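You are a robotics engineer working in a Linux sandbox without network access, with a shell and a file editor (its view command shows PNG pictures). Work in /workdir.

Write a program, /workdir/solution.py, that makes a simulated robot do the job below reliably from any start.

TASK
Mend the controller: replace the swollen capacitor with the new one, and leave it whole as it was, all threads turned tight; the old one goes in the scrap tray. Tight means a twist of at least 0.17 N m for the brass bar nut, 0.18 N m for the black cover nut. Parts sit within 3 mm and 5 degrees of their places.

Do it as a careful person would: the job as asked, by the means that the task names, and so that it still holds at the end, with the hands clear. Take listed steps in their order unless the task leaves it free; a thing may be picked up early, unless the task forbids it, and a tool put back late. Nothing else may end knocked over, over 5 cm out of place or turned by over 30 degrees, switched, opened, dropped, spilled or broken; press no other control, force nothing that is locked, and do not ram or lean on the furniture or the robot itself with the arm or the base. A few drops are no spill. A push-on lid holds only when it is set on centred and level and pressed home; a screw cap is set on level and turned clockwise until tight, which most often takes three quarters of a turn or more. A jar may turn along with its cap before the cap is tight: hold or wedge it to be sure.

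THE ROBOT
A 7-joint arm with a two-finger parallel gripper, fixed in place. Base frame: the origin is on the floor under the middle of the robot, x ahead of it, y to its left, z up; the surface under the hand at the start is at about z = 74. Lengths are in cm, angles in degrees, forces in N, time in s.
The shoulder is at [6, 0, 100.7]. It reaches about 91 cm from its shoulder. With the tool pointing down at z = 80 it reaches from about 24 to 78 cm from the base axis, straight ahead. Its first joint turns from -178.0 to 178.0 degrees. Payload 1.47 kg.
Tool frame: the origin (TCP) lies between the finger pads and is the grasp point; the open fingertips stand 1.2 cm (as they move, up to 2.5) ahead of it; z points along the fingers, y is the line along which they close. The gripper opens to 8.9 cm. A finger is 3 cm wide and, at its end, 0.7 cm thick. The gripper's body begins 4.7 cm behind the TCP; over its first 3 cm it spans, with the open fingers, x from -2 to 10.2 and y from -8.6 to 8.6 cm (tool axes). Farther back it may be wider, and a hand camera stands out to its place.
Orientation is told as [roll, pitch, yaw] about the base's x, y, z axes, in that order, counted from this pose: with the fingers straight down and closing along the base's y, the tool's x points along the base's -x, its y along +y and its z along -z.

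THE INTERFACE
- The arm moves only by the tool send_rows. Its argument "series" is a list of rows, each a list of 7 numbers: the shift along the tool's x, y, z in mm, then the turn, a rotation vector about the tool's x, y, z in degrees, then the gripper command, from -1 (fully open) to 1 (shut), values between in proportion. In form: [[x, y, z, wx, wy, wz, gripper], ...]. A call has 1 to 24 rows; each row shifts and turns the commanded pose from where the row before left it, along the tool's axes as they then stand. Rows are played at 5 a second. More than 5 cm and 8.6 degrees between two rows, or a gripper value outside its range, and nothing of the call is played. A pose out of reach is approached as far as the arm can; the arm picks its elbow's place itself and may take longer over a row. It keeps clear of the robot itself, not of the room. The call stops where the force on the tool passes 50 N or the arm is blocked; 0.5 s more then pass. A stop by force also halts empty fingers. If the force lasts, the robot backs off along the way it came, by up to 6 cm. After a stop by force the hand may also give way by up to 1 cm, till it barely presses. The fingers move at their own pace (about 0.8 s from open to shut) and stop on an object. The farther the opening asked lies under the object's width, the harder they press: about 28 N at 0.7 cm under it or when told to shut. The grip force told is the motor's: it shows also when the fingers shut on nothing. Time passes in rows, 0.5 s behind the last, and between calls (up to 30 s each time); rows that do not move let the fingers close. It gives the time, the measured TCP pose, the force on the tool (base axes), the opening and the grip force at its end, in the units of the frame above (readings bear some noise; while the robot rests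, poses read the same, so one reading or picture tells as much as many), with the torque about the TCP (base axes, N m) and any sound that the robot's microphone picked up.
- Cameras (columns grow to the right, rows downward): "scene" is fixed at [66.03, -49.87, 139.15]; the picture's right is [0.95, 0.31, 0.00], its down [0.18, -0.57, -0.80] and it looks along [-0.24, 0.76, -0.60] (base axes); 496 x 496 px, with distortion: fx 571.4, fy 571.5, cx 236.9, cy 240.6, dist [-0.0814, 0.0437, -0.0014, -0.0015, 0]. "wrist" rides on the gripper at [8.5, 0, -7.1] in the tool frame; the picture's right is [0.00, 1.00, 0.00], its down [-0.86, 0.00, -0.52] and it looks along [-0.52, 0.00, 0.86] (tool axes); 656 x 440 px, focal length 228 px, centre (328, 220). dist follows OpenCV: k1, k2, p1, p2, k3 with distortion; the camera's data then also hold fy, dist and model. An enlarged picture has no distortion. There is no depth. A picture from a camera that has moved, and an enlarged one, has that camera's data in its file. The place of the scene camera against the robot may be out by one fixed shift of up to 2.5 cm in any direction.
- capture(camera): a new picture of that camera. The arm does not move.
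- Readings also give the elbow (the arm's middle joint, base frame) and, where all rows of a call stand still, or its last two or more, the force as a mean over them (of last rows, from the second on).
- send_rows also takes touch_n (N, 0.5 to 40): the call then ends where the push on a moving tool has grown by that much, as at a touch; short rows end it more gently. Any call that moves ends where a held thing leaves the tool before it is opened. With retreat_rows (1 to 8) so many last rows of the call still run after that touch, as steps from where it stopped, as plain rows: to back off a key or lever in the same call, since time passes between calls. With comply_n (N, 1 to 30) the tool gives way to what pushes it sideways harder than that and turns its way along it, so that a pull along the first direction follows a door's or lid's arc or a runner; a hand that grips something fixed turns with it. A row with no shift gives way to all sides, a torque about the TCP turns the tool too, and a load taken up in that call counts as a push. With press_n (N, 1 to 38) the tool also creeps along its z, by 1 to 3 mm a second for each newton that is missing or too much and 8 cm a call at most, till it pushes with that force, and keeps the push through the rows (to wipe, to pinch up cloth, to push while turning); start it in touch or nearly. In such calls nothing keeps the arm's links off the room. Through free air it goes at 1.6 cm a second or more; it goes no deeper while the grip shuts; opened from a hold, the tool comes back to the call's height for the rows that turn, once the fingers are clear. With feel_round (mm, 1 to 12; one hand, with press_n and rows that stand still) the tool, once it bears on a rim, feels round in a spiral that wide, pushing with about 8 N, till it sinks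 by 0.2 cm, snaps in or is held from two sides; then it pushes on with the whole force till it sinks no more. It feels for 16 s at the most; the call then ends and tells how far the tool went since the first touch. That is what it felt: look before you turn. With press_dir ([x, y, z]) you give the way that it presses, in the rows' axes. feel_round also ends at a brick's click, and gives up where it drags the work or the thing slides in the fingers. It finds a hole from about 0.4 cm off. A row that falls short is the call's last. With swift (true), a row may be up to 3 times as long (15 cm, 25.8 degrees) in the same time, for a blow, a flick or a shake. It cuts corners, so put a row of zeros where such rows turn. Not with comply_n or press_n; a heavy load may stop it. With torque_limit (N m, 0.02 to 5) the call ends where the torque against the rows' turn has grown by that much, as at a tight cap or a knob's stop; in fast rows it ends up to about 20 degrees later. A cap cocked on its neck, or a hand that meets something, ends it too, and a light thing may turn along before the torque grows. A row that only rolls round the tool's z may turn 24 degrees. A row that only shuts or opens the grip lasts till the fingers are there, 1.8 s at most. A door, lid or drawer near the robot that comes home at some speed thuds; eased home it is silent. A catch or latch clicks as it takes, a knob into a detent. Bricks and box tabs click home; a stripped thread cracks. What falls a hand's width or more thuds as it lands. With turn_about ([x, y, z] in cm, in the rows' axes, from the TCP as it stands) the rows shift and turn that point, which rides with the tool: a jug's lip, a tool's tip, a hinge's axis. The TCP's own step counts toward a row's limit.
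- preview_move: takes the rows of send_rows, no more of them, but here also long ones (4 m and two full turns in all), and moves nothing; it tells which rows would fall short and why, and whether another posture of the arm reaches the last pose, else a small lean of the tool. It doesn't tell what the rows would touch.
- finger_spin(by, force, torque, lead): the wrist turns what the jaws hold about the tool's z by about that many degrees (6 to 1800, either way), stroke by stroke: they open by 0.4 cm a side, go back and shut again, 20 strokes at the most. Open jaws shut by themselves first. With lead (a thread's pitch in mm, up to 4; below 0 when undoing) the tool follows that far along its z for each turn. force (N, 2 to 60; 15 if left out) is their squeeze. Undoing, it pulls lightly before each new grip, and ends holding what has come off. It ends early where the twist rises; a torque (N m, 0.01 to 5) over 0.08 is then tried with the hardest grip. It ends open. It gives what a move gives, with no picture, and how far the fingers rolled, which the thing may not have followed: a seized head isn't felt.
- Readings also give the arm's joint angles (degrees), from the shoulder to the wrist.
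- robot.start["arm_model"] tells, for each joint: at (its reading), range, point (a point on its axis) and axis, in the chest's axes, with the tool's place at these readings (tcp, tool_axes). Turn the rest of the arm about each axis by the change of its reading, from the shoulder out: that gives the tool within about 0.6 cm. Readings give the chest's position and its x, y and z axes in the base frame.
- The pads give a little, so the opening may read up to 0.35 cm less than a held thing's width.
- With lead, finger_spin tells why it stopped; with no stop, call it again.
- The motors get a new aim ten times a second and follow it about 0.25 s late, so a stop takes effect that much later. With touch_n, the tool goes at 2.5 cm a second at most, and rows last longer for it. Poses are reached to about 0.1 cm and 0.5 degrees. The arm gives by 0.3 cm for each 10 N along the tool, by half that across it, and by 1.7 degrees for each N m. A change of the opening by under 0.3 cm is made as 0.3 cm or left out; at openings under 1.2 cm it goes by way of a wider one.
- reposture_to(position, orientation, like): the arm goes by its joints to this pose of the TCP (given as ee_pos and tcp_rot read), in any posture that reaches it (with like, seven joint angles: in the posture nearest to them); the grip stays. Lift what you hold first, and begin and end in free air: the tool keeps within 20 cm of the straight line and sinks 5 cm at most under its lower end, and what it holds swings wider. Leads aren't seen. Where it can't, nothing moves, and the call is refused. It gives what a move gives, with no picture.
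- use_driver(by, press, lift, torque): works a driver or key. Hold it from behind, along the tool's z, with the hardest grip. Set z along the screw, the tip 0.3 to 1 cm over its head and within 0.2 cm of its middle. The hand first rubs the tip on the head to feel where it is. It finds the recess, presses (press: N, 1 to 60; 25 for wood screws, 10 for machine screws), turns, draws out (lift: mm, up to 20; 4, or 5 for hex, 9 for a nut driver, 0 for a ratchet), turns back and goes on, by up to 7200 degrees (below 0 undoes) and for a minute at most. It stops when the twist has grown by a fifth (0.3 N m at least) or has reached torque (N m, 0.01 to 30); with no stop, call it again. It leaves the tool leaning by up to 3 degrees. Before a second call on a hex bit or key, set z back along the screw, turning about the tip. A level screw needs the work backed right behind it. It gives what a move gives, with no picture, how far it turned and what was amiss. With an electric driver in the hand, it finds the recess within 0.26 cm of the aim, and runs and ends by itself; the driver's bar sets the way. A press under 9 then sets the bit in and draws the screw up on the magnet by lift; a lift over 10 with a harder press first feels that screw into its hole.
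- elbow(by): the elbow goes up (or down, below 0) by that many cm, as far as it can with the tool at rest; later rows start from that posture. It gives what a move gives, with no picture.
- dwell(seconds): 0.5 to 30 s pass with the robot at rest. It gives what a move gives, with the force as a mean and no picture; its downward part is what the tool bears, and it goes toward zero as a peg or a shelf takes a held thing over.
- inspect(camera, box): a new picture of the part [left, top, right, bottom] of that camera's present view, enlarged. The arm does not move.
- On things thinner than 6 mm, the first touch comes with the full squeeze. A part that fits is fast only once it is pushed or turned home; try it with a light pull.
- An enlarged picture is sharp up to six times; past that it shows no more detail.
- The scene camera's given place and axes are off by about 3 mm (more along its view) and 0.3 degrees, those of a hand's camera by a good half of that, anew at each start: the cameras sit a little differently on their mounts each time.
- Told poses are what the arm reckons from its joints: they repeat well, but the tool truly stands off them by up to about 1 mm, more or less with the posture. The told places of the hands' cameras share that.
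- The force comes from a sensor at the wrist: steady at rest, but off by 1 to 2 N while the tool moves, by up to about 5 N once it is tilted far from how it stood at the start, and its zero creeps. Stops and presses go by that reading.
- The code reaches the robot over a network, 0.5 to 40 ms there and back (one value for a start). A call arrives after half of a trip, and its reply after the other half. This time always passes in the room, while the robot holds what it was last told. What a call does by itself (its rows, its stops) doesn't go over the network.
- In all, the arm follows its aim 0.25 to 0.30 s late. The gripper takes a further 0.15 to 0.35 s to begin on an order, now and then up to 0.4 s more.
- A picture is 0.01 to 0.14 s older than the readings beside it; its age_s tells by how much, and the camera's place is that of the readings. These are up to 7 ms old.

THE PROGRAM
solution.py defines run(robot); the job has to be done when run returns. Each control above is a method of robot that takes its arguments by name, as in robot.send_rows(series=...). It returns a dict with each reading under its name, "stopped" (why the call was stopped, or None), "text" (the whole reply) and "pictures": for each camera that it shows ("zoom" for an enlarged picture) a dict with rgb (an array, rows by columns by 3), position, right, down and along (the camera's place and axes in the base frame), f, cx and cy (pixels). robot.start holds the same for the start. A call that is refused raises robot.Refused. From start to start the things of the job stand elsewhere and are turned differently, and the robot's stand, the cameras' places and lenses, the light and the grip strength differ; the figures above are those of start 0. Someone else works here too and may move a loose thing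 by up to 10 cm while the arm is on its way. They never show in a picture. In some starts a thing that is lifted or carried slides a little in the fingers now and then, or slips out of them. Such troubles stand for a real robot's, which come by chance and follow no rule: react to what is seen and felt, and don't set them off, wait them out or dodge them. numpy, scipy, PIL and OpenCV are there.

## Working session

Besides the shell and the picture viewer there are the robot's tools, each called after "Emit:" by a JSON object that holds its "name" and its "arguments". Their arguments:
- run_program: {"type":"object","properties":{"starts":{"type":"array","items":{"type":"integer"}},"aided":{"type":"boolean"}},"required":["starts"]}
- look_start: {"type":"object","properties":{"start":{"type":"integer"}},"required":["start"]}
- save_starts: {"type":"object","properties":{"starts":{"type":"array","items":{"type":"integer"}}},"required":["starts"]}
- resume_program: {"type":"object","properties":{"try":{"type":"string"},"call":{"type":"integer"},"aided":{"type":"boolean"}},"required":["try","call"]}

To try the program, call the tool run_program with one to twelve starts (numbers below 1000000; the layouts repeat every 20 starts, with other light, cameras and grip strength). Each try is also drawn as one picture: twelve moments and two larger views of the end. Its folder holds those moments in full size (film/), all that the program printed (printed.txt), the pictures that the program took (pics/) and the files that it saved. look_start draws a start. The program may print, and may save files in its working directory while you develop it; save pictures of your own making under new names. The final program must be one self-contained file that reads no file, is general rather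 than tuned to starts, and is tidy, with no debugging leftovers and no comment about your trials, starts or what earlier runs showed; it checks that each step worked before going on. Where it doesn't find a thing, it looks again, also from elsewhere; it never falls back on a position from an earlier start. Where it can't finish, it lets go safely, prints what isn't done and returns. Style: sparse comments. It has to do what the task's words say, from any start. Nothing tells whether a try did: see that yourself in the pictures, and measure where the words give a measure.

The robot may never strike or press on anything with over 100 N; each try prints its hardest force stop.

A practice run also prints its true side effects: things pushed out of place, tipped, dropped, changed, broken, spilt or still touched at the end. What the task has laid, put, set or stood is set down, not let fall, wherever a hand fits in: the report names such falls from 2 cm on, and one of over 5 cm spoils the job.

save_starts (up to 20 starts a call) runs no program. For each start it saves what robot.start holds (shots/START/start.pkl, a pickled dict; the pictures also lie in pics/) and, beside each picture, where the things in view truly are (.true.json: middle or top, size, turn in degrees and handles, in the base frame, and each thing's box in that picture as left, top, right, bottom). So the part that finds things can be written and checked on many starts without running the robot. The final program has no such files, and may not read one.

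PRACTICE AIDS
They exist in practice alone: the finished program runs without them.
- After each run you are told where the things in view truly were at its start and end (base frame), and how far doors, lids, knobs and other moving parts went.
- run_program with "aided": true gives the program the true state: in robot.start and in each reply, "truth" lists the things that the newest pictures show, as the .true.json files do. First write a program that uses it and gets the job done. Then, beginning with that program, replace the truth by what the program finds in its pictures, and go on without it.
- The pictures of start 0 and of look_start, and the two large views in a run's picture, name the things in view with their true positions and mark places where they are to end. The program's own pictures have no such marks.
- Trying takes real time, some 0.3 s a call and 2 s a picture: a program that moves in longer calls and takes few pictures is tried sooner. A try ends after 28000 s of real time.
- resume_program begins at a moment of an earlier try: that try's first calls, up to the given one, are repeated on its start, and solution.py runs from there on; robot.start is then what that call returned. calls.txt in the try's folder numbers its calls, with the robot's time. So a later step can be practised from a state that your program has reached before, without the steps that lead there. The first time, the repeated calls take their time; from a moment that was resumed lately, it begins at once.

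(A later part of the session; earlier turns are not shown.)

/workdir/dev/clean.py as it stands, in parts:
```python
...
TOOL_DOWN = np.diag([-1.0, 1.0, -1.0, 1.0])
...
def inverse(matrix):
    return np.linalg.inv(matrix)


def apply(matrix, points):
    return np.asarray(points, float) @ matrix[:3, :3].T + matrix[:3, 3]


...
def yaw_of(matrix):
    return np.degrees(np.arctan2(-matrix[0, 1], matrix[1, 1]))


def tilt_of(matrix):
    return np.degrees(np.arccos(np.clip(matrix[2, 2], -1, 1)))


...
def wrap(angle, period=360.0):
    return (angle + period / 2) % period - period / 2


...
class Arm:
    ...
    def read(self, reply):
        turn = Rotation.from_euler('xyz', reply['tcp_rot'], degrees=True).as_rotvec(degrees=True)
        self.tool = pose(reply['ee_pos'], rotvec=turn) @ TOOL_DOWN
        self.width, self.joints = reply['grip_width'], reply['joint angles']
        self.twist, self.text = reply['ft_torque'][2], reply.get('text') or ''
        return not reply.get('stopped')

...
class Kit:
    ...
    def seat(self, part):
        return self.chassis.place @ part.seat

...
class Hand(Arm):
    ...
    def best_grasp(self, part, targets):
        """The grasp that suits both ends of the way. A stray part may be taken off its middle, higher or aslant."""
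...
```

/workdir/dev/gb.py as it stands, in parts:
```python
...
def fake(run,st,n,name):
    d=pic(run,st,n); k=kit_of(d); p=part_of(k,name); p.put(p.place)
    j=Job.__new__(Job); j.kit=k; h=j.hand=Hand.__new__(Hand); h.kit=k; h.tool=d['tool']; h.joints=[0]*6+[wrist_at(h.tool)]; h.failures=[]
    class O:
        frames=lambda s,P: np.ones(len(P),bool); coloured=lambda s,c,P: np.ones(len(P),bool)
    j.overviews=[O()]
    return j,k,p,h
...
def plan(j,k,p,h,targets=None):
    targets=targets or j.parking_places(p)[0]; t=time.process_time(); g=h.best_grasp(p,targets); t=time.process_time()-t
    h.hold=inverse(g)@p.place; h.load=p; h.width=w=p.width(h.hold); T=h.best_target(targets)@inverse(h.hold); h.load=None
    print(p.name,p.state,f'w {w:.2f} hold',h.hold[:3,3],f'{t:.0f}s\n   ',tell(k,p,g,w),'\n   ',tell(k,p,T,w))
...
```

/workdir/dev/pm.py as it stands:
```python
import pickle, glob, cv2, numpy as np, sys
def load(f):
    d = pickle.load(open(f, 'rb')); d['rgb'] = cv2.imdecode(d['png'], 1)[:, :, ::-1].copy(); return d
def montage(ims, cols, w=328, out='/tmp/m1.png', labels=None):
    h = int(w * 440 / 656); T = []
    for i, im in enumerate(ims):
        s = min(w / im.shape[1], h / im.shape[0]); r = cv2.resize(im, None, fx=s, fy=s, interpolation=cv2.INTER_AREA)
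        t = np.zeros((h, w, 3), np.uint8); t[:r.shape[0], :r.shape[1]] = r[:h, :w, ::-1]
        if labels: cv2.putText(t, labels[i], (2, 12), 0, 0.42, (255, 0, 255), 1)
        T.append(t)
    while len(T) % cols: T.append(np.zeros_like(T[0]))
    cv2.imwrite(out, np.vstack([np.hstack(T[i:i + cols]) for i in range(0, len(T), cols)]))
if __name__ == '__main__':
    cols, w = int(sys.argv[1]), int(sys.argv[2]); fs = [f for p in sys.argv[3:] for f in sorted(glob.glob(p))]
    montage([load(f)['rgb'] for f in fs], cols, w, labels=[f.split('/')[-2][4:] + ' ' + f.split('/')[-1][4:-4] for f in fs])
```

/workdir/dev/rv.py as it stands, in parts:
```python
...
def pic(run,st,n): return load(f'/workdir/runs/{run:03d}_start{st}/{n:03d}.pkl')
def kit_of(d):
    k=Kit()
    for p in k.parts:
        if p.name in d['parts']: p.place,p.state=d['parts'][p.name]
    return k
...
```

```bash
cd /workdir && cat dev/h_job.py; cat dev/z_dev.py dev/x_drop.py dev/mk.sh dev/lg.sh dev/ed.py
```

```text
class Job:
    """The steps of the repair. Each of them can start again from whatever a failed try has left."""

    def __init__(self, robot):
        self.robot, self.kit = robot, Kit()
        self.hand = Hand(robot, self.kit)
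        self.eye = Eye(robot, self.hand, self.kit)
        self.overviews = []

    def steps(self):
        kit = self.kit
        in_the_way = [kit.cover_nut, kit.cover, kit.bar_nut, kit.bar]
        return [('finding the things', self.survey),
                *[(f'taking off the {part.name}', partial(self.put_aside, part)) for part in in_the_way],
                (f'scrapping the {kit.old.name}', self.scrap),
                *[(f'fitting the {part.name}', partial(self.fit, part)) for part in (kit.new, *in_the_way[::-1])]]

    def attempt(self, name, step):
        for _ in range(5):
            try:
                step()
                return True
            except (Trouble, self.robot.Refused) as trouble:
                print(f'While {name}: {trouble}.')
                self.empty_hand()
        return False

    def empty_hand(self):
        hand = self.hand
        with suppress(Trouble, self.robot.Refused):
            if hand.load and hand.load.state == 'held':
                self.set_down(self.parking_places(hand.load), 0.8)
                hand.release('astray')
        with suppress(Trouble, self.robot.Refused):
            if hand.load:
                hand.feel(at_height(hand.tool, BOARD_HEIGHT), 4, step=0.3)
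                hand.release('seated' if hand.load.state == 'seated' else 'astray')

    def withdraw(self):
        with suppress(Trouble, self.robot.Refused):
            self.hand.glide(at_height(self.hand.tool, OUTLOOK_HEIGHT))

    def survey(self):
        hand, eye, kit = self.hand, self.eye, self.kit
        hand.go(at_height(hand.tool, max(hand.tool[2, 3], OUTLOOK_HEIGHT + 6)))
        hand.untwist(bearing(hand.tool) - 180)
        for part in kit.parts:
            part.place = None
        hints = eye.candidates(kit.cover, View(self.robot.capture(camera='scene')['pictures']['scene']))
        eye.seek(kit.cover, hints[0] if hints else pose(SHOULDER + (45, 0, 0)))
        kit.leaflet.place = kit.chassis.place
        eye.calibrate()
        self.overviews = []
        for x in -24, 12:
            hand.travel(at_height(kit.chassis.place @ pointing_down((x, -8, 0), 0), OUTLOOK_HEIGHT))
            self.overviews.append(eye.look())
        outlook = hand.tool
        eye.seek(kit.tray, outlook)
        eye.seek(kit.new, outlook)
        kit.cradle.place = kit.new.place

    def parking_places(self, part):
        """Spots to leave the part at, the handiest first, each with the turns that it may have there."""
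        if isinstance(part, Capacitor):
            home = self.kit.cradle.place if part is self.kit.new else self.kit.seat(part)
            rolls = [30 * np.sign(part.attitude)] if distance(part.place, home) < 1 else steps(30, 30)
            return [[home @ tipped(part.attitude - roll) for roll in rolls]]
        relief, ranked = self.kit.relief(part, margin=1.5), []
        for offset in lattice(steps(24, 2), steps(24, 2)):
            foot = self.kit.chassis.place @ shifted(part.parking, offset)
            floor = apply(foot, part.points * (0.9, 0.9, 0))
            bare = np.any([view.frames(floor) & view.coloured('blue', floor) for view in self.overviews], axis=0)
            ranked.append((np.linalg.norm(offset) + 100 * (relief.depths(floor).max() > 0.2) - 40 * bare.mean(), foot))
        return [part.lying(foot) for _, foot in sorted(ranked, key=lambda entry: entry[0])[:4]]

    def pick(self, part, targets):
        if isinstance(part, Nut) and part.state == 'seated':
            self.undo(part)
        else:
            self.hand.take(part, self.hand.best_grasp(part, targets))
        part.state = 'held'

    def set_down(self, places, tolerance):
        """Tries one place after the other until the load comes to bear at its due height."""
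        hand = self.hand
        for targets in places:
            target = hand.best_target(targets)
            hand.travel(target @ inverse(hand.hold))
            self.eye.check_hold()
            if hand.lower(target):
                self.eye.check_hold()
                place = hand.tool @ hand.hold
                if abs(place[2, 3] - target[2, 3]) < tolerance:
                    hand.hold = inverse(hand.tool) @ at_height(place, target[2, 3])
                    return
        raise Trouble(f'the {hand.load.name} did not go down to its place')

    def carry(self, part, places, state):
        self.pick(part, places[0])
        self.set_down(places, 0.4 if state == 'seated' else 0.8)
        self.hand.release(state)

    def put_aside(self, part):
        """Gets the part to lie upright and out of the way, wherever and however it lies now."""
        for _ in range(8):
            self.eye.locate(part)
            places = self.parking_places(part)
            in_the_clear = distance(part.place, places[0][0]) < 3
            if tilt_of(part.place) < 1 and (in_the_clear or part.state == 'parked'):
                part.state = 'parked'
                return
            if part.attitude and isinstance(part, Nut):
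                self.turn_nut_over(part)
            elif part.attitude and part is self.kit.bar and in_the_clear:
                self.push_bar_over(part)
            else:
                self.carry(part, places, 'parked' if part.state == 'seated' else 'astray')
        raise Trouble(f'the {part.name} does not come to lie upright')

    def scrap(self):
        old, tray = self.kit.old, self.kit.tray

        def places():
            return [[tray.place @ pose((0, y, 0.4), yaw) @ old.stance(old.attitude) for yaw in (-90, 90)]
                    for y in (0, 0.5, -0.5)]

        def scrapped():
            self.eye.locate(old)
            return np.all(abs(apply(inverse(tray.place), old.place[:3, 3]) - (0, 0, 2.6)) < (4, 3, 0.5))

        if not scrapped():
            self.pick(old, places()[0])
            self.eye.locate(tray)
            self.set_down(places(), 0.8)
            self.hand.release('parked')
            if not scrapped():
                raise Trouble(f'the {old.name} is not in the tray')

    def fit(self, part):
        eye, kit = self.eye, self.kit
        if part.state != 'parked':
            self.put_aside(part)
        eye.locate(kit.controller)
        seat = eye.stud_seat(part) if isinstance(part, Nut) else kit.seat(part)
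        self.put_aside(part)
        if isinstance(part, Nut):
            self.screw_on(part, seat)
            eye.locate(kit.controller)
            seat = kit.seat(part)
        else:
            self.carry(part, [[seat @ pose(nudge, yaw) for yaw in part.yaws] for nudge in NUDGES], 'seated')
        part.place = seat
        if not eye.spot(part) or distance(part.place, seat) > 0.35:
            part.state = 'seated' if isinstance(part, Nut) else 'astray'
            raise Trouble(f'the {part.name} does not sit in its place')

    def stroke_start(self, nut, place, sense):
        """The grasp from which a stroke begins; the sense is 1 for tightening and -1 for undoing."""
        grasp = place @ inverse(nut.stance(0)) @ nut.grasps[0]
        return pointing_down(grasp[:3, 3], yaw_of(self.kit.chassis.place) - 90 + sense * nut.stroke / 2)

    def undo(self, nut):
        hand, start = self.hand, self.stroke_start(nut, nut.place, -1)
        hand.take(nut, start)
        for turn in range(nut.stroke, MOST_THREAD_TURN, nut.stroke):
            hand.roll(-nut.stroke, THREAD_LEAD)
            if not nut.stroke < turn < LEAST_THREAD_TURN and hand.tug():
                return
            hand.regrip(shifted(start, min(THREAD_LEAD * turn / 360, THREAD_LENGTH) * UP))
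        raise Trouble(f'the {nut.name} does not come off')

    def screw_on(self, nut, seat):
        hand, mouth = self.hand, shifted(seat, THREAD_LENGTH * UP)
        start, idle = self.stroke_start(nut, mouth, 1), hand.twist
        self.pick(nut, [turned(mouth, yaw * UP) for yaw in nut.yaws])
        twists = []
        for turn in range(self.start_thread(nut, mouth, start), MOST_THREAD_TURN, nut.stroke):
            hand.regrip(shifted(start, -min(THREAD_LEAD * turn / 360, THREAD_LENGTH) * UP))
            early = turn < LEAST_THREAD_TURN
            for piece in [nut.stroke] if early else [12] * (nut.stroke // 12):
                hand.roll(piece, THREAD_LEAD)
                twists.append(hand.twist - idle)
                if early and twists[-1] > TIGHT:
                    raise Trouble(f'the {nut.name} binds before it is down')
                if twists[-1] > 1.6 * TIGHT or sum(twist > TIGHT for twist in twists[-6:]) >= 3:
                    hand.release('seated')
                    return
        raise Trouble(f'the {nut.name} does not get tight')

    def start_thread(self, nut, mouth, start):
        """Sets the nut on the stud and turns it under a light push until it withstands a pull. Returns the turn."""
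        hand, strokes = self.hand, 400 // nut.stroke + 1
        for nudge in NUDGES:
            self.set_down([[pose(apply(mouth, nudge), yaw_of(start @ hand.hold))]], 1.0)
            for stroke in range(strokes):
                if stroke:
                    hand.regrip(shifted(start, mouth[:3, :3] @ nudge))
                hand.roll(nut.stroke, press_n=4)
            if not hand.tug():
                nut.state = 'seated'
                return strokes * nut.stroke
        raise Trouble(f'the {nut.name} does not catch its thread')

    def turn_nut_over(self, nut):
        """Gives the nut a quarter turn on top of the cover, where the leaning hand has room."""
        stage, attitude = self.kit.cover.place @ pose((6, -3.8, 9)), nut.attitude
        foot = pose((*nut.place[:2, 3], stage[2, 3]), yaw_of(stage if attitude == 180 else nut.foot))
        if distance(foot, stage) > 2 or abs(wrap(yaw_of(foot) - yaw_of(stage))) > 20:
            self.carry(nut, [nut.lying(stage) if attitude == 180 else [stage @ nut.stance(90)]], 'astray')
            return
        # The head is held where the corners of the fingers clear the ground at both leans.
        head, leans = (0, 0, 0.25), np.radians([60, -30])
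        heights = [apply(nut.stance(angle), head)[2] for angle in (attitude, attitude - 90)]
        downward = np.c_[-np.sin(leans), np.cos(leans)]
        x, z = np.linalg.solve(downward, abs(downward) @ (1.5, 2.5) + 0.1 - heights)
        nut.place = foot @ nut.stance(attitude)
        self.hand.take(nut, pointing_down(apply(nut.place, head), yaw_of(foot)) @ tipped(60) @ pose((-x, 0, -z)))
        nut.state = 'held'
        self.set_down([[stage @ nut.stance(attitude - 90)]], 0.8)
        self.hand.release('astray')

    def push_bar_over(self, bar):
        """Sweeps the open fingers across the bar, one on each side of its knob."""
        hand, side, bar.state = self.hand, np.sign(bar.attitude), 'astray'
        starts = [bar.foot @ pointing_down((3.2 * side, 0, 3.7), yaw) for yaw in (0, 180)]
        start = starts[hand.strains(starts, bar, 5).argmin()]
        hand.travel(start, 5)
        hand.glide(start, 6)
        hand.feel(shifted(start, -4.5 * side * bar.foot[:3, 0]), 8, step=0.3)


def run(robot):
    job = Job(robot)
    remaining = job.steps()
    while remaining and job.attempt(*remaining[0]):
        remaining.pop(0)
    job.withdraw()
    print(f'Not done: {", ".join(name for name, _ in remaining)}.' if remaining else 'The controller is mended.')


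# ---- development harness ----
import pickle, time, traceback
NAMES = {'cover': 'controller cover', 'chassis': 'controller chassis', 'cover nut': 'black cover nut', 'bar nut': 'brass bar nut',
         'clamp bar': 'red clamp bar', 'swollen capacitor': 'swollen capacitor', 'new capacitor': 'new capacitor', 'scrap tray': 'scrap tray'}
CENTRE = {'cover': (0, 0, 5.6), 'chassis': (0, 0, 5.2), 'scrap tray': (0, 0, 1.7), 'new capacitor': (0, .6, 0), 'swollen capacitor': (0, .6, 0)}
np.set_printoptions(precision=2, suppress=True, linewidth=200)
FAULTS = globals().get('FAULTS', [])


class Spy:
    def __init__(s, robot):
        s.r = robot; s.start = robot.start; s.Refused = robot.Refused; s.T = {}; s.n = 0; s.calls = 0; s.t = 0; s.job = None
        s.f = open('log.txt', 'w'); s.note(robot.start); s.hook = None; s.last = robot.start

    def note(s, rep):
        s.t = rep.get('time_s', s.t)
        for t in rep.get('truth', []):
            if 'centre' in t: s.T[t['name']] = t

    def log(s, *a):
        print(f'{s.t:6.0f} c{s.calls} p{s.n}', *a, file=s.f, flush=True)

    def __getattr__(s, name):
        def call(**kw):
            if s.hook and name == 'send_rows':
                rep = s.hook(kw)
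                if rep: return rep
            rep = getattr(s.r, name)(**kw); s.calls += 1; s.note(rep)
            if 'ee_pos' in rep: s.last = rep
            if name in ('capture', 'inspect'):
                pic = dict(list(rep['pictures'].values())[0] if name == 'capture' else rep['pictures']['zoom'])
                pic['png'] = cv2.imencode('.png', pic.pop('rgb')[:, :, ::-1])[1]; s.n += 1
                j = s.job
                if j: pic.update(tool=j.hand.tool, width=j.hand.width, mount=j.eye.mount_error, load=j.hand.load and j.hand.load.name, hold=j.hand.hold,
                                 parts={p.name: (p.place, p.state) for p in j.kit.parts})
                pickle.dump(dict(pic, known=dict(s.T), truth=rep.get('truth'), calls=s.calls), open(f'{s.n:03d}.pkl', 'wb'))
            elif rep.get('stopped') and 'as much as was asked' not in str(rep['stopped']): s.log('STOP', rep['stopped'], rep['force'])
            if 'heard' in rep.get('text', ''): s.log('SOUND', [l for l in rep['text'].split('\n') if 'heard' in l])
            return rep
        return call

    def error(s, part, place):
        t = s.T.get(NAMES.get(part.name)); k = s.job.kit.chassis.place
        k = np.eye(4) if k is None else k
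        c = apply(place, CENTRE.get(part.name, (0, 0, 0)))
        out = f'at {apply(inverse(k), c)} yaw {wrap(yaw_of(place) - yaw_of(k)):.1f} tilt {tilt_of(place):.0f}'
        if t: out += f' | err {(c - t["centre"]) @ k[:3, :3]} dyaw {wrap(yaw_of(place) - t["yaw"], 90):.1f} ttilt {t["tilt"]}'
        return out


def trace(cls, name, text):
    inner = getattr(cls, name)
    def wrapped(self, *a, **k):
        t = time.process_time(); r = inner(self, *a, **k)
        SPY.log(name, text(self, r, *a), f'[{time.process_time() - t:.0f}s]' if time.process_time() - t > 3 else '')
        return r
    setattr(cls, name, wrapped)


def kit_tool(h, tool):
    k = h.kit.chassis.place
    return f'{apply(inverse(k), tool[:3, 3])} yaw {wrap(yaw_of(tool) - yaw_of(k)):.0f} tilt {tilt_of(tool @ TOOL_DOWN):.0f}'

_refine = refine
SUPPORTS = []
def refine(*a, **k):
    r = _refine(*a, **k); SUPPORTS.append(r[1]); return r

trace(Eye, 'accept', lambda s, r, part, m, place: f'{part.name} {r} {m:.2f} ' + (f'att {part.attitude} {SPY.error(part, place)}' if r else ''))
trace(Eye, 'candidates', lambda s, r, part, view, *a: f'{part.name} {[apply(inverse(s.kit.chassis.place if s.kit.chassis.place is not None else np.eye(4)), p[:3, 3]).round(1).tolist() for p in r[:3]]}')
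trace(Eye, 'examine', lambda s, r, part, guess: f'{part.name} {r[0]:.2f} {SPY.error(part, r[1])}')
trace(Eye, 'calibrate', lambda s, r: f'{s.mount_error} {SUPPORTS[-1]:.2f}')
trace(Eye, 'check_hold', lambda s, r: f'{s.hand.load.name} {max(SUPPORTS[-3:]):.2f} hold {s.hand.hold[:3, 3]} {SPY.error(s.hand.load, s.hand.tool @ s.hand.hold)}')
trace(Eye, 'stud_seat', lambda s, r, nut: f'{SUPPORTS[-1]:.2f} moved {(inverse(s.kit.seat(nut)) @ r)[:3, 3]}')
trace(Hand, 'take', lambda s, r, part, g: f'{part.name} w {s.width} {kit_tool(s, g)} off {(inverse(g) @ s.tool)[:3, 3]}')
trace(Hand, 'lower', lambda s, r, target: f'{r} {(inverse(target) @ s.tool @ s.hold)[:3, 3]} F {SPY.last["force"]} {kit_tool(s, s.tool)}')
trace(Job, 'attempt', lambda s, r, name, step: f'=========== {name} {r}')
_roll, _tug = Hand.roll, Hand.tug
def roll(self, by, lead=0.0, **o):
    r = _roll(self, by, lead, **o); print(f'{by:.0f}:{self.twist:.2f}', end=' ', file=SPY.f); return r
def tug(self):
    r = _tug(self); print('TUG', r, end='\n' if r else ' ', file=SPY.f); return r
Hand.roll, Hand.tug = roll, tug
_init = Job.__init__
def init(self, robot):
    _init(self, robot); SPY.job = self
Job.__init__ = init
_tinit = Trouble.__init__
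def tinit(self, *a):
    _tinit(self, *a); SPY.log('TROUBLE', *a, '<', ' '.join(f.name for f in traceback.extract_stack()[-8:-1] if f.name != 'wrapped'))
Trouble.__init__ = tinit
_run = run


def run(robot):
    global SPY
    SPY = Spy(robot)
    if 'prepare' in globals(): prepare()
    _run(SPY)
    print('time', SPY.t, 'calls', SPY.calls, 'cpu', round(time.process_time()))


def prepare():
    rng = np.random.default_rng(int(SPY.start['pictures']['scene']['rgb'].sum()) + SEED)
    done = set()
    def hook(kw):
        h = SPY.job and SPY.job.hand
        if not h or not h.load or h.load.state != 'held': return
        names = [f.name for f in traceback.extract_stack()]
        key = (h.load.name, 'fit' in names)
        if key in done or 'travel' not in names or 'touch_n' in kw: return
        done.add(key)
        if rng.random() > CHANCE.get(h.load.name, 0): return
        rows = [list(r) for r in kw['series']]; k = rng.integers(len(rows))
        rows = rows[:k + 3]
        for r in rows[k:]: r[6] = 1 - 2 * (h.width + 1.5) / 8.9
        SPY.log('INJECT drop', key, k, len(kw['series']))
        SPY.r.send_rows(series=rows); SPY.r.dwell(seconds=1)
        rep = SPY.r.send_rows(series=[[0, 0, 0, 0, 0, 0, rows[-1][6]]]); SPY.calls += 3; SPY.note(rep)
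        return dict(rep, text='the held thing left the tool', stopped='left the tool')
    SPY.hook = hook


SEED = 0
CHANCE = {'cover nut': .5, 'bar nut': .5, 'clamp bar': .5, 'cover': .3, 'swollen capacitor': .5, 'new capacitor': .7}
#!/bin/bash
# mk.sh            -> clean program; mk.sh dev [extra] -> with harness
cd /workdir
cat dev/[a-h]_*.py > dev/clean.py
if [ "$1" = dev ]; then cat dev/clean.py dev/z_dev.py $2 > solution.py; elif [ "$1" = final ]; then cp dev/clean.py solution.py; fi
python -m py_compile dev/clean.py solution.py; wc -l dev/clean.py
#!/bin/bash
# lg.sh folder : compact log
sed -E 's/ +[0-9]+ c[0-9]+ p[0-9]+ STOP stopped in row [0-9]+: the force on the tool changed.*$//' $1/log.txt | sed -E 's/-?[0-9]+:-?0\.0[0-9] //g; s/TUG (False|True) ?//g; s/  +/ /g' | grep -v '^ *$'
def sub(name, *pairs):
    p = f'/workdir/dev/{name}.py'; s = open(p).read()
    for a, b in zip(pairs[::2], pairs[1::2]):
        assert s.count(a) == 1, (name, s.count(a), a)
        s = s.replace(a, b)
    open(p, 'w').write(s)
```

```bash
cd /workdir && cat dev/gb.py dev/xb.py dev/rv.py; cat /tmp/t8.py; dev/lg.sh runs/027_start103 | tail -40 | cut -c1-260
```

```text
exec(open('/workdir/dev/xb.py').read())
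def fake(run,st,n,name):
    d=pic(run,st,n); k=kit_of(d); p=part_of(k,name); p.put(p.place)
    j=Job.__new__(Job); j.kit=k; h=j.hand=Hand.__new__(Hand); h.kit=k; h.tool=d['tool']; h.joints=[0]*6+[wrist_at(h.tool)]; h.failures=[]
    class O:
        frames=lambda s,P: np.ones(len(P),bool); coloured=lambda s,c,P: np.ones(len(P),bool)
    j.overviews=[O()]
    return j,k,p,h
def tell(k,p,tool,w):
    c=k.chassis.place; P=apply(tool,hand_points(w+1.1)); D=k.relief(p).depths(P); i=D.argmax()
    return f'{apply(inverse(c),tool[:3,3])} yaw {wrap(yaw_of(tool)-yaw_of(c)):.0f} tilt {tilt_of(tool@TOOL_DOWN):.0f} pen {D[i]:.2f} at {hand_points(w+1.1)[i].round(1)} reach {forearm_span(tool)-LONGEST_SPAN:.1f} j7 {wrist_at(tool):.0f}'
def plan(j,k,p,h,targets=None):
    targets=targets or j.parking_places(p)[0]; t=time.process_time(); g=h.best_grasp(p,targets); t=time.process_time()-t
    h.hold=inverse(g)@p.place; h.load=p; h.width=w=p.width(h.hold); T=h.best_target(targets)@inverse(h.hold); h.load=None
    print(p.name,p.state,f'w {w:.2f} hold',h.hold[:3,3],f'{t:.0f}s\n   ',tell(k,p,g,w),'\n   ',tell(k,p,T,w))
def trayt(k): return [k.tray.place@pose((0,0,.4),y)@k.old.stance(k.old.attitude) for y in (-90,90)]
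# offline bench for Eye.examine / Eye.spot
exec(open('/workdir/dev/rv.py').read())
import re, os
CENTRE = {'cover': (0, 0, 5.6), 'chassis': (0, 0, 5.2), 'scrap tray': (0, 0, 1.7), 'new capacitor': (0, .6, 0), 'swollen capacitor': (0, .6, 0)}
def cases(runs, kind='examine'):
    for f in sorted(sum((glob.glob(f'/workdir/runs/{r:03d}_start*') for r in runs),[])):
        run,st=map(int,re.search(r'(\d+)_start(\d+)',f).groups())
        log=open(f+'/log.txt').read()
        pat=r'p(\d+) examine (.*?) (True|False)' if kind=='examine' else r'p(\d+) accept (.*?) (True|False) (?:1v|\[[\d.]+\])'
        for n,name,ok in re.findall(pat,log): yield run,st,int(n),name,ok
class FakeEye(Eye):
    def __init__(s,run,st,ns,name):
        s.d=[pic(run,st,n) for n in ns]; s.kit=kit_of(s.d[0]); s.part=part_of(s.kit,name)
        log=open(f'/workdir/runs/{run:03d}_start{st}/log.txt').read()
        c=int(re.search(r'p(\d+) calibrate',log).group(1))
        s.gains=155/np.percentile(pic(run,st,c)['rgb'],60,axis=(0,1)) if ns[0]>c else 1.0
        s.views=[view_of(d,s.kit,s.part) for d in s.d]
        for v in s.views: v.gains=s.gains
        s.hand=type('H',(),{'load':s.d[0]['load']}); s.queue=list(s.views); s.truth=s.d[-1]['known'].get(NAMES[name]); s.ranked=[]
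    def view_of(s,*a,**k): return s.queue.pop(0) if s.queue else s.views[1]
    def accept(s,part,place,views):
        s.ranked=search(part.solids,[place],views,0,part.fine_step); return Eye.accept(s,part,place,views)
    def err(s,place): return np.linalg.norm(apply(place,CENTRE.get(s.part.name,(0,0,0)))-s.truth['centre'])
    def report(s,k=3): return ' | '.join(f'{m:.2f} e{s.err(p):.2f} t{tilt_of(p):.0f}' for m,p in s.ranked[:k])+f'  true tilt {s.truth["tilt"]}'
def exam(run,st,n,name):
    e=FakeEye(run,st,range(n-(2 if run<26 else 3),n+1),name); e.start=e.err(e.part.place); t=time.process_time(); e.ok=e.examine(e.part,e.part.place); e.cpu=time.process_time()-t; return e
def spotc(run,st,n,name):
    e=FakeEye(run,st,[n],name); e.start=e.err(e.part.place); e.ok=e.spot(e.part); return e
# replay pictures of harness runs
import sys, pickle, glob, time; sys.path.insert(0,'/workdir/dev')
from pm import load, montage
exec(open('/workdir/dev/clean.py').read())
np.set_printoptions(precision=2,suppress=True,linewidth=200)
NAMES = {'cover': 'controller cover', 'chassis': 'controller chassis', 'cover nut': 'black cover nut', 'bar nut': 'brass bar nut','clamp bar': 'red clamp bar', 'swollen capacitor': 'swollen capacitor', 'new capacitor': 'new capacitor', 'scrap tray': 'scrap tray'}
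def pic(run,st,n): return load(f'/workdir/runs/{run:03d}_start{st}/{n:03d}.pkl')
def kit_of(d):
    k=Kit()
    for p in k.parts:
        if p.name in d['parts']: p.place,p.state=d['parts'][p.name]
    return k
def part_of(k,name): return [p for p in k.parts if p.name==name][0]
def view_of(d,k,part):
    load_=d['load'] and part_of(k,d['load'])
    sc=[*k.bodies(part,load_),(finger_solids(d['width']),d['tool'])]
    if load_ not in (None,part): sc.append((load_.solids,d['tool']@d['hold']))
    return View(d,d['tool'][:3,:3]@d['mount'],1.0,sc)
def draw(view,bodies,gamma=0.75):
    im=(255*(view.rgb/255.)**gamma).astype('u1')
    for (S,P),c in zip(bodies,[(0,255,0),(255,0,255),(0,255,255),(255,0,0)]*4):
        for u in view.project(view.outline(S,P)[0]): cv2.circle(im,(int(u[0]*16),int(u[1]*16)),14,c,-1,cv2.LINE_AA,4)
    return im
def show(items,cols=4,w=420):
    montage([(255*(pic(*i)['rgb']/255.)**.8).astype('u1') for i in items],cols,w,labels=[f'{i[1]} p{i[2]}' for i in items])
if __name__=='__main__' and sys.argv[0].endswith('rv.py'):
    run=int(sys.argv[1]); show([(run,int(a.split(':')[0]),int(n)) for a in sys.argv[2:] for n in a.split(':')[1].split(',')])
exec(open('/workdir/dev/gb.py').read())
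for c in [(26,102,143,'new capacitor'),(26,103,136,'clamp bar'),(26,106,53,'clamp bar'),(26,109,68,'new capacitor'),(26,104,95,'swollen capacitor'),(26,104,141,'bar nut'),(26,107,28,'cover nut')]:
    j,k,p,h=fake(*c); plan(j,k,p,h,trayt(k) if p is k.old else None)
print('NOMINAL')
for st in 112,101:
    log=open(f'/workdir/runs/026_start{st}/log.txt').read()
    for n,name in re.findall(r'p(\d+) take (.*?) w ',log):
        j,k,p,h=fake(26,st,int(n),name)
        if p.state=='astray' or (isinstance(p,Nut) and p.state=='seated'): continue
        plan(j,k,p,h,trayt(k) if p is k.old else None if p.state=='seated' else [shifted(k.seat(p),.65*UP*isinstance(p,Nut))@pose(yaw=y) for y in p.yaws])
    break
 1687 c937 p169 lower True [-0.07 -0.02 0.09] F [-0.6, -0.3, -0.2] [ -5.96 -12.94 3.28] yaw -180 tilt 0 
 1688 c939 p170 check_hold clamp bar 0.69 hold [-0.09 0. 2.2 ] at [ -6.05 -12.93 1.07] yaw -89.9 tilt 0 | err [-0.05 -0.04 0.07] dyaw -0.2 ttilt 0 
 1700 c945 p171 candidates clamp bar [[-6.0, -12.9, 1.0], [-2.5, -13.0, 1.0], [-9.8, -13.0, 0.9]] 
 1716 c958 p175 examine clamp bar 0.95 at [ -6. -12.93 1.08] yaw 90.1 tilt 0 | err [-0. -0.03 0.08] dyaw -0.2 ttilt 0 [9s]
 1716 c958 p175 accept clamp bar True 0.95 att 0 at [ -6. -12.93 1.08] yaw 90.1 tilt 0 | err [-0. -0.03 0.08] dyaw -0.2 ttilt 0 
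 1734 c962 p176 accept clamp bar True 0.96 att 0 at [ -5.98 -12.92 1.08] yaw 90.1 tilt 0 | err [ 0.02 -0.02 0.08] dyaw -0.2 ttilt 0 
 1737 c965 p177 accept chassis True 0.76 att 0 at [0. 0. 5.2] yaw 0.0 tilt 0 | err [-0.01 -0.01 -0. ] dyaw -0.2 ttilt 0 
 1744 c969 p178 accept clamp bar True 0.96 att 0 at [ -6.03 -12.9 1.08] yaw 90.0 tilt 0 | err [-0.02 -0.04 0.08] dyaw -0.2 ttilt 0 
 1758 c974 p178 take clamp bar w 1.2 [ -6.03 -12.9 3.23] yaw 180 tilt 0 off [ 0.01 0.04 -0.05] 
 1765 c978 p179 check_hold clamp bar 0.70 hold [-0.02 -0.01 2.17] at [-2.2 -1.51 9.19] yaw 179.8 tilt 0 | err [ 0.05 -0.04 0.09] dyaw -0.4 ttilt 0 
 1772 c982 p179 lower True [ 0.04 -0.03 0.07] F [-0.3, -0.2, 0.1] [-2.23 -1.45 8.79] yaw -90 tilt 0 
 1773 c984 p180 check_hold clamp bar 0.65 hold [-0.06 0.01 2.22] at [-2.23 -1.5 6.57] yaw 179.9 tilt 0 | err [ 0.02 -0.04 0.07] dyaw -0.3 ttilt 0 
 1783 c990 p181 accept clamp bar True 0.94 att 0 at [-2.23 -1.4 6.55] yaw -0.0 tilt 0 | err [0.02 0.06 0.05] dyaw -0.2 ttilt 0 
 1783 c990 p181 attempt =========== fitting the clamp bar True [97s]
 1786 c993 p182 accept chassis True 0.78 att 0 at [-0. 0. 5.2] yaw 0.0 tilt 0 | err [-0.04 -0.03 -0. ] dyaw -0.2 ttilt 0 
 1791 c997 p183 stud_seat 0.69 moved [-0.03 -0.02 -0. ] 
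 1797 c1001 p184 accept bar nut True 0.98 att 0 at [ 5.04 -12.55 0.9 ] yaw -147.0 tilt 0 | err [0.04 0.03 0.1 ] dyaw 1.8 ttilt 0 
 1805 c1006 p184 take bar nut w 2.48 [ 5.04 -12.55 2.95] yaw -1 tilt 0 off [-0.06 -0.03 0.08] 
 1812 c1010 p185 check_hold bar nut 0.77 hold [ 0.04 -0. 2.01] at [-2.15 -5.68 9.33] yaw -48.1 tilt 1 | err [ 0.04 -0.06 0.03] dyaw -31.3 ttilt 1 
 1818 c1014 p185 lower True [-0.07 -0. 0.08] F [-0.2, -0.2, -0.1] [-2.26 -5.68 9.44] yaw -48 tilt 1 
 1819 c1016 p186 check_hold bar nut 0.76 hold [-0.02 -0.01 2.02] at [-2.24 -5.72 7.43] yaw -48.0 tilt 1 | err [-0.06 0.04 0.03] dyaw 34.8 ttilt 0 
12:0.15 12:0.19 12:0.26 12:0.10 12:0.25 12:0.22 12:0.28 2005 c1181 p187 accept chassis True 0.76 att 0 at [0. 0. 5.2] yaw 0.0 tilt 0 | err [-0.04 0.03 -0. ] dyaw -0.3 ttilt 0 
 2011 c1185 p188 accept bar nut True 0.91 att 0 at [-2.14 -5.67 6.7 ] yaw 5.8 tilt 0 | err [ 0.04 0.01 -0.1 ] dyaw 12.5 ttilt 0 
 2011 c1185 p188 attempt =========== fitting the bar nut True [6s]
 2014 c1188 p189 accept chassis True 0.74 att 0 at [-0. 0. 5.2] yaw 0.0 tilt 0 | err [-0.03 0.02 -0. ] dyaw -0.3 ttilt 0 
 2017 c1191 p190 accept cover True 0.88 att 0 at [-26.04 2.12 5.58] yaw -0.1 tilt 0 | err [ 0.04 0.04 -0.02] dyaw -0.4 ttilt 0 
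 2027 c1199 p190 TROUBLE the fingers missed the cover < attempt fit carry pick take
 2031 c1203 p191 accept chassis True 0.75 att 0 at [0. 0. 5.2] yaw 0.0 tilt 0 | err [-0.05 0.02 -0. ] dyaw -0.3 ttilt 0 
 2034 c1206 p192 accept cover True 0.87 att 0 at [-26.02 2.12 5.58] yaw -0.0 tilt 0 | err [ 0.04 0.05 -0.02] dyaw -0.3 ttilt 0 
 2044 c1214 p192 TROUBLE the fingers missed the cover < attempt fit carry pick take
 2048 c1218 p193 accept chassis True 0.77 att 0 at [-0. -0. 5.2] yaw 0.0 tilt 0 | err [-0.04 0.03 -0. ] dyaw -0.4 ttilt 0 
 2052 c1221 p194 accept cover True 0.88 att 0 at [-26.02 2.11 5.58] yaw -0.0 tilt 0 | err [ 0.06 0.06 -0.02] dyaw -0.4 ttilt 0 
 2070 c1229 p194 TROUBLE the fingers missed the cover < attempt fit carry pick take
 2074 c1233 p195 accept chassis True 0.78 att 0 at [-0. 0. 5.2] yaw 0.0 tilt 0 | err [-0.03 0.04 -0. ] dyaw -0.3 ttilt 0 
 2077 c1236 p196 accept cover True 0.87 att 0 at [-26.02 2.1 5.58] yaw -0.0 tilt 0 | err [ 0.06 0.04 -0.02] dyaw -0.4 ttilt 0 
 2086 c1244 p196 TROUBLE the fingers missed the cover < attempt fit carry pick take
 2090 c1248 p197 accept chassis True 0.78 att 0 at [0. 0. 5.2] yaw 0.0 tilt 0 | err [ 0.01 0.04 -0. ] dyaw -0.4 ttilt 0 
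 2093 c1251 p198 accept cover True 0.88 att 0 at [-26.07 2.08 5.58] yaw -0.0 tilt 0 | err [ 0.05 0.05 -0.02] dyaw -0.4 ttilt 0 
 2108 c1259 p198 TROUBLE the fingers missed the cover < attempt fit carry pick take
 2108 c1259 p198 attempt =========== fitting the cover False [9s]
```

```bash
cd /workdir && sed -n 1185,1205p runs/027_start103/calls.txt | cut -c1-300; ls runs/027_start103 | grep -v pkl; df -h /workdir | tail -1
```

```text
1185 2010.7 s inspect
1186 2013.0 s send_rows
1187 2014.0 s dwell
1188 2014.1 s inspect
1189 2016.1 s send_rows
1190 2017.1 s dwell
1191 2017.1 s inspect
1192 2018.9 s send_rows
1193 2020.7 s send_rows
1194 2021.4 s send_rows
1195 2022.6 s send_rows
1196 2023.5 s send_rows
1197 2024.5 s send_rows
1198 2025.8 s send_rows
1199 2027.2 s send_rows
1200 2028.6 s send_rows
1201 2030.3 s send_rows
1202 2031.3 s dwell
1203 2031.4 s inspect
1204 2033.5 s send_rows
1205 2034.5 s dwell
calls.txt
film
film.png
log.txt
pics
printed.txt
solution.py
/dev/vda        252G  5.9G   76G   8% /
```

```bash
cd /workdir && export OMP_NUM_THREADS=1; cat > /tmp/t9.py <<'E'
exec(open('/workdir/dev/gb.py').read())
j,k,p,h=fake(27,103,191,'cover'); print(p.state, p.place)
plan(j,k,p,h,[k.seat(p)])
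g=h.best_grasp(p,[k.seat(p)]); hold=inverse(g)@p.place
x,y,z=apply(hold,p.points).T
m=(abs(x)<1.6)&(z<2.6); print(apply(hold,p.points)[m])
E
python /tmp/t9.py; grep -h "take cover w" runs/02[67]*/log.txt | cut -c1-200 | head -40; dev/lg.sh runs/027_start103 | grep -n -i "cover" | grep -v "cover nut" | head -40 | cut -c1-240
```

```text
parked [[ 0.66  0.75  0.   30.16]
 [-0.75  0.66  0.   58.1 ]
 [ 0.    0.    1.   74.88]
 [ 0.    0.    0.    1.  ]]
cover parked w 1.40 hold [-0.7  0.  11.9] 0s
    [-26.74   2.12  11.88] yaw -0 tilt 0 pen -9.63 at [-1.3 -1.3  2.2] reach -6.9 j7 -64 
    [-0.7  0.  12.5] yaw 0 tilt 0 pen -2.75 at [ 1.3 -1.2  2.2] reach -15.2 j7 -88
[[ 1.37 -0.7   0.7 ]
 [ 1.09 -0.7   0.7 ]
 [ 0.81 -0.7   0.7 ]
 [ 0.53 -0.7   0.7 ]
 [ 0.25 -0.7   0.7 ]
 [-0.03 -0.7   0.7 ]
 [-0.31 -0.7   0.7 ]
 [-0.59 -0.7   0.7 ]
 [-0.87 -0.7   0.7 ]
 [-1.15 -0.7   0.7 ]
 [-1.42 -0.7   0.7 ]
 [-1.42  0.7   0.7 ]
 [-1.14  0.7   0.7 ]
 [-0.86  0.7   0.7 ]
 [-0.58  0.7   0.7 ]
 [-0.3   0.7   0.7 ]
 [-0.02  0.7   0.7 ]
 [ 0.25  0.7   0.7 ]
 [ 0.53  0.7   0.7 ]
 [ 0.81  0.7   0.7 ]
 [ 1.09  0.7   0.7 ]
 [ 1.37  0.7   0.7 ]]
   272 c150 p26 take cover w 1.4 [-0.7  0.  12.5] yaw 0 tilt 0 off [-0.01 -0.04 -0.09] 
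   318 c177 p32 take cover w 1.4 [-0.78 -0.06 12.42] yaw -0 tilt 0 off [ 0.01 -0.03  0.  ] 
  1452 c911 p125 take cover w 1.4 [-26.36   2.23  11.76] yaw -1 tilt 0 off [-0.05  0.01 -0.  ] 
   361 c195 p37 take cover w 1.4 [-0.7  0.  12.5] yaw 0 tilt 0 off [ 0.   -0.01 -0.03] 
   268 c148 p26 take cover w 1.41 [-0.7  0.  12.5] yaw 0 tilt 0 off [-0.04 -0.   -0.01] 
   321 c177 p32 take cover w 1.41 [-10.06   0.8   13.16] yaw -2 tilt 6 off [ 0.   -0.01  0.05] 
   298 c159 p29 take cover w 1.39 [-0.7  0.  12.5] yaw 0 tilt 0 off [ 0.03 -0.01  0.01] 
   272 c148 p26 take cover w 1.4 [-0.7  0.  12.5] yaw 0 tilt 0 off [ 0.03 -0.07  0.  ] 
   324 c176 p32 take cover w 1.4 [-16.83  -0.24  14.52] yaw 2 tilt 21 off [-0.11  0.03 -0.05] 
   352 c193 p37 take cover w 1.4 [-0.7  0.  12.5] yaw 0 tilt 0 off [ 0.   -0.04 -0.05] 
  1997 c1186 p180 take cover w 1.4 [-26.66   2.02  11.9 ] yaw 0 tilt 0 off [-0.07 -0.06 -0.04] 
  2048 c1215 p186 take cover w 1.4 [-23.3    2.02  12.25] yaw 0 tilt 0 off [ 0.02  0.   -0.03] 
  2114 c1258 p196 take cover w 1.4 [-26.76   2.04  11.97] yaw -0 tilt 0 off [0.   0.02 0.04] 
   264 c142 p26 take cover w 1.41 [-0.7  0.  12.5] yaw 0 tilt 0 off [-0.06 -0.07  0.03] 
  1668 c1008 p150 take cover w 1.41 [-26.82   2.32  11.9 ] yaw 0 tilt 0 off [ 0.07 -0.07 -0.09] 
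   359 c196 p37 take cover w 1.4 [-0.7  0.  12.5] yaw 0 tilt 0 off [-0.02  0.01 -0.09] 
  2355 c1346 p219 take cover w 1.4 [-26.79   2.3   11.9 ] yaw -0 tilt 0 off [-0.07  0.03  0.03] 
   266 c146 p26 take cover w 1.41 [-0.7  0.  12.5] yaw 0 tilt 0 off [ 0.02 -0.    0.01] 
   318 c174 p32 take cover w 1.41 [-10.34   1.31  13.28] yaw -1 tilt 6 off [ 0.09  0.01 -0.01] 
   967 c498 p116 take cover w 1.39 [-0.7  0.  12.5] yaw 0 tilt 0 off [ 0.03 -0.06 -0.02] 
  2492 c1400 p257 take cover w 1.39 [-27.15   1.73  11.78] yaw -1 tilt 0 off [-0.02  0.01 -0.  ] 
   280 c153 p26 take cover w 1.4 [-0.7 -0.  12.5] yaw 0 tilt 0 off [ 0.03 -0.03 -0.01] 
   332 c181 p32 take cover w 1.4 [-12.55  -0.46  13.35] yaw 4 tilt 10 off [-0.01  0.03  0.09] 
   378 c206 p38 take cover w 1.4 [-12.61  -0.45  13.36] yaw 4 tilt 10 off [ 0.02 -0.    0.07] 
  1439 c873 p118 take cover w 1.4 [-26.68   2.31  11.68] yaw -0 tilt 0 off [ 0.05 -0.05  0.02] 
   363 c194 p37 take cover w 1.41 [-0.7  0.  12.5] yaw 0 tilt 0 off [ 0.02  0.01 -0.04] 
   274 c149 p26 take cover w 1.4 [-0.7  0.  12.5] yaw 0 tilt 0 off [-0.02 -0.02  0.01] 
   292 c157 p29 take cover w 1.41 [-0.7 -0.  12.5] yaw 0 tilt 0 off [-0.03  0.01 -0.09] 
  2083 c1113 p193 take cover w 1.41 [-27.93   2.08  11.66] yaw 1 tilt 0 off [ 0.05 -0.01  0.04] 
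  2135 c1142 p199 take cover w 1.41 [-12.48  -0.28  13.29] yaw 1 tilt 10 off [-0.05  0.03 -0.04] 
  2206 c1185 p209 take cover w 1.41 [-26.78   2.04  11.63] yaw 0 tilt 0 off [0.05 0.   0.03] 
   262 c144 p26 take cover w 1.4 [-0.7  0.  12.5] yaw 0 tilt 0 off [ 0.02 -0.    0.02] 
1: 1 c3 p2 candidates cover [[44.9, 39.3, 74.9], [-7.8, 37.6, 74.9], [35.6, -4.2, 74.9]] 
2: 8 c7 p3 candidates cover [[45.9, 37.3, 74.9], [54.3, 53.9, 74.9], [47.9, 38.8, 74.9]] 
3: 22 c19 p7 examine cover 0.78 at [46.04 37.2 81.21] yaw -48.3 tilt 0 | err [0.14 0. 0.11] dyaw -0.3 ttilt 0 [5s]
4: 22 c19 p7 accept cover True 0.78 att 0 at [-0. 0.02 6.31] yaw 0.0 tilt 0 | err [0.09 0.1 0.11] dyaw -0.3 ttilt 0 
13: 115 c66 p21 accept cover True 0.90 att 0 at [-0. -0. 6.2] yaw 0.0 tilt 0 | err [0.07 0.04 0. ] dyaw -0.3 ttilt 0 
21: 257 c141 p26 accept cover True 0.90 att 0 at [-0. -0. 6.2] yaw 0.0 tilt 0 | err [0.06 0.06 0. ] dyaw -0.2 ttilt 0 
22: 266 c146 p26 take cover w 1.41 [-0.7 0. 12.5] yaw 0 tilt 0 off [ 0.02 -0. 0.01] 
23: 271 c147 p26 INJECT drop ('cover', False) 2 9
24: 276 c151 p26 TROUBLE the cover slipped out < attempt put_aside carry set_down travel go play
25: 280 c155 p27 candidates cover [[-8.4, 0.9, 0.5], [-12.5, 1.3, 0.0], [-8.5, 3.4, 0.0]] 
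26: 295 c167 p31 examine cover 0.91 at [-9.12 0.87 7.09] yaw -1.2 tilt 6 | err [ 0.06 0.03 -0.01] dyaw -0.5 ttilt 7 [9s]
27: 295 c167 p31 accept cover True 0.91 att 0 at [-9.12 0.87 7.09] yaw -1.2 tilt 6 | err [ 0.06 0.03 -0.01] dyaw -0.5 ttilt 7 
28: 310 c170 p32 accept cover True 0.91 att 0 at [-9.09 0.84 7.09] yaw -1.3 tilt 6 | err [ 0.09 0.01 -0.01] dyaw -0.5 ttilt 7 
29: 318 c174 p32 take cover w 1.41 [-10.34 1.31 13.28] yaw -1 tilt 6 off [ 0.09 0.01 -0.01] 
30: 328 c179 p33 check_hold cover 0.82 hold [-0.85 0. 11.86] at [-25.8 1.98 7.17] yaw -0.0 tilt 0 | err [0.09 0.03 0.07] dyaw -0.2 ttilt 0 
32: 335 c185 p34 check_hold cover 0.82 hold [-0.85 -0.04 11.82] at [-26.03 2.04 5.66] yaw -0.1 tilt 0 | err [0.07 0.03 0.06] dyaw -0.3 ttilt 0 
33: 343 c191 p35 candidates cover [[-26.5, 2.0, 0.0], [-15.1, 1.6, 0.0], [-2.9, 0.1, 0.5]] 
34: 358 c203 p39 examine cover 0.91 at [-26.1 2.13 5.58] yaw -0.1 tilt 0 | err [-0. 0.12 -0.02] dyaw -0.4 ttilt 0 [7s]
35: 358 c203 p39 accept cover True 0.91 att 0 at [-26.1 2.13 5.58] yaw -0.1 tilt 0 | err [-0. 0.12 -0.02] dyaw -0.4 ttilt 0 
36: 371 c206 p40 accept cover True 0.91 att 0 at [-26.11 2.1 5.58] yaw -0.1 tilt 0 | err [-0. 0.09 -0.02] dyaw -0.3 ttilt 0 
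37: 371 c206 p40 attempt =========== taking off the cover True [25s]
188: 2017 c1191 p190 accept cover True 0.88 att 0 at [-26.04 2.12 5.58] yaw -0.1 tilt 0 | err [ 0.04 0.04 -0.02] dyaw -0.4 ttilt 0 
189: 2027 c1199 p190 TROUBLE the fingers missed the cover < attempt fit carry pick take
191: 2034 c1206 p192 accept cover True 0.87 att 0 at [-26.02 2.12 5.58] yaw -0.0 tilt 0 | err [ 0.04 0.05 -0.02] dyaw -0.3 ttilt 0 
192: 2044 c1214 p192 TROUBLE the fingers missed the cover < attempt fit carry pick take
194: 2052 c1221 p194 accept cover True 0.88 att 0 at [-26.02 2.11 5.58] yaw -0.0 tilt 0 | err [ 0.06 0.06 -0.02] dyaw -0.4 ttilt 0 
195: 2070 c1229 p194 TROUBLE the fingers missed the cover < attempt fit carry pick take
197: 2077 c1236 p196 accept cover True 0.87 att 0 at [-26.02 2.1 5.58] yaw -0.0 tilt 0 | err [ 0.06 0.04 -0.02] dyaw -0.4 ttilt 0 
198: 2086 c1244 p196 TROUBLE the fingers missed the cover < attempt fit carry pick take
200: 2093 c1251 p198 accept cover True 0.88 att 0 at [-26.07 2.08 5.58] yaw -0.0 tilt 0 | err [ 0.05 0.05 -0.02] dyaw -0.4 ttilt 0 
201: 2108 c1259 p198 TROUBLE the fingers missed the cover < attempt fit carry pick take
202: 2108 c1259 p198 attempt =========== fitting the cover False [9s]
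```

```bash
cd /workdir && python dev/rv.py 27 103:190,192,194,198
```

```text
(no output)
```

View /tmp/m1.png

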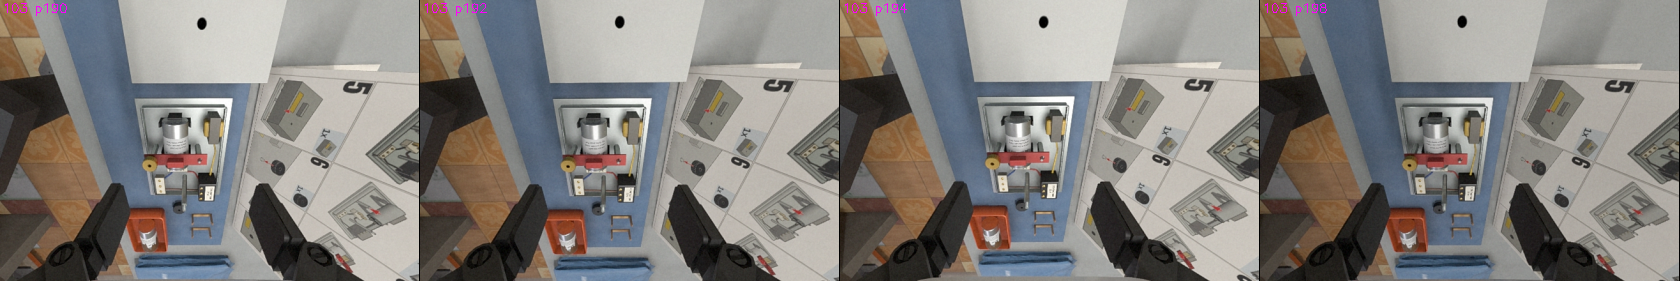

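```bash
cd /workdir && export OMP_NUM_THREADS=1; cat > /tmp/t9.py <<'E'
exec(open('/workdir/dev/gb.py').read())
for n in (26,40,176,177,187,188,189,190,191,192,193,194):
    d=pic(27,103,n); k=kit_of(d); c=k.chassis.place
    print(n, apply(inverse(c),d['tool'][:3,3]), round(wrap(yaw_of(d['tool'])-yaw_of(c))), round(tilt_of(d['tool']@TOOL_DOWN)), 'cam',apply(inverse(c),d['position']), d['f'], d['cx'], d['cy'], d['rgb'].shape, d['known']['controller cover']['centre'])
E
python /tmp/t9.py; python dev/rv.py 27 103:26,40,189,190,191,192
```

```text
26 [ 0.14  0.05 23.22] 0 0 cam [-8.39  0.02 30.36] 358.0 328.8 346.1 (440, 656, 3) [45.9, 37.2, 81.1]
40 [-26.04   2.21  22.62] 0 0 cam [-34.62   2.21  29.73] 358.9 329.6 346.9 (440, 656, 3) [30.1, 58.0, 80.5]
176 [ -0.98 -12.97   9.08] 0 0 cam [ -9.51 -12.98  16.19] 427.8 327.1 413.5 (440, 656, 3) [30.1, 58.1, 80.5]
177 [-0.48 -0.06 22.35] 0 0 cam [-8.92 -0.09 29.52] 427.8 328.9 362.9 (440, 656, 3) [30.1, 58.1, 80.5]
187 [-0.45  0.06 22.25] 0 0 cam [-8.97  0.03 29.36] 422.5 328.9 363.9 (440, 656, 3) [30.1, 58.1, 80.5]
188 [ 5.5  -5.71 12.82] 0 0 cam [-3.02 -5.76 19.97] 629.8 325.2 583.9 (440, 656, 3) [30.1, 58.1, 80.5]
189 [-0.44 -0.03 22.34] 0 0 cam [-8.98 -0.09 29.48] 424.1 326.1 365.4 (440, 656, 3) [30.1, 58.1, 80.5]
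190 [-8.99  0.75 22.46] 0 0 cam [-17.51   0.7   29.62] 251.0 294.3 242.6 (440, 656, 3) [30.1, 58.1, 80.5]
191 [-0.43  0.05 22.31] 0 0 cam [-8.95 -0.   29.45] 424.1 328.0 363.5 (440, 656, 3) [30.1, 58.1, 80.5]
192 [-8.78  0.83 22.51] 0 0 cam [-17.24   0.86  29.72] 252.6 291.9 244.2 (440, 656, 3) [30.1, 58.1, 80.5]
193 [-0.38 -0.02 22.33] 0 0 cam [-8.93 -0.01 29.45] 420.7 326.2 366.1 (440, 656, 3) [30.1, 58.1, 80.5]
194 [-8.93  0.73 22.46] 0 0 cam [-17.46   0.7   29.58] 248.4 298.0 240.1 (440, 656, 3) [30.1, 58.1, 80.5]
```

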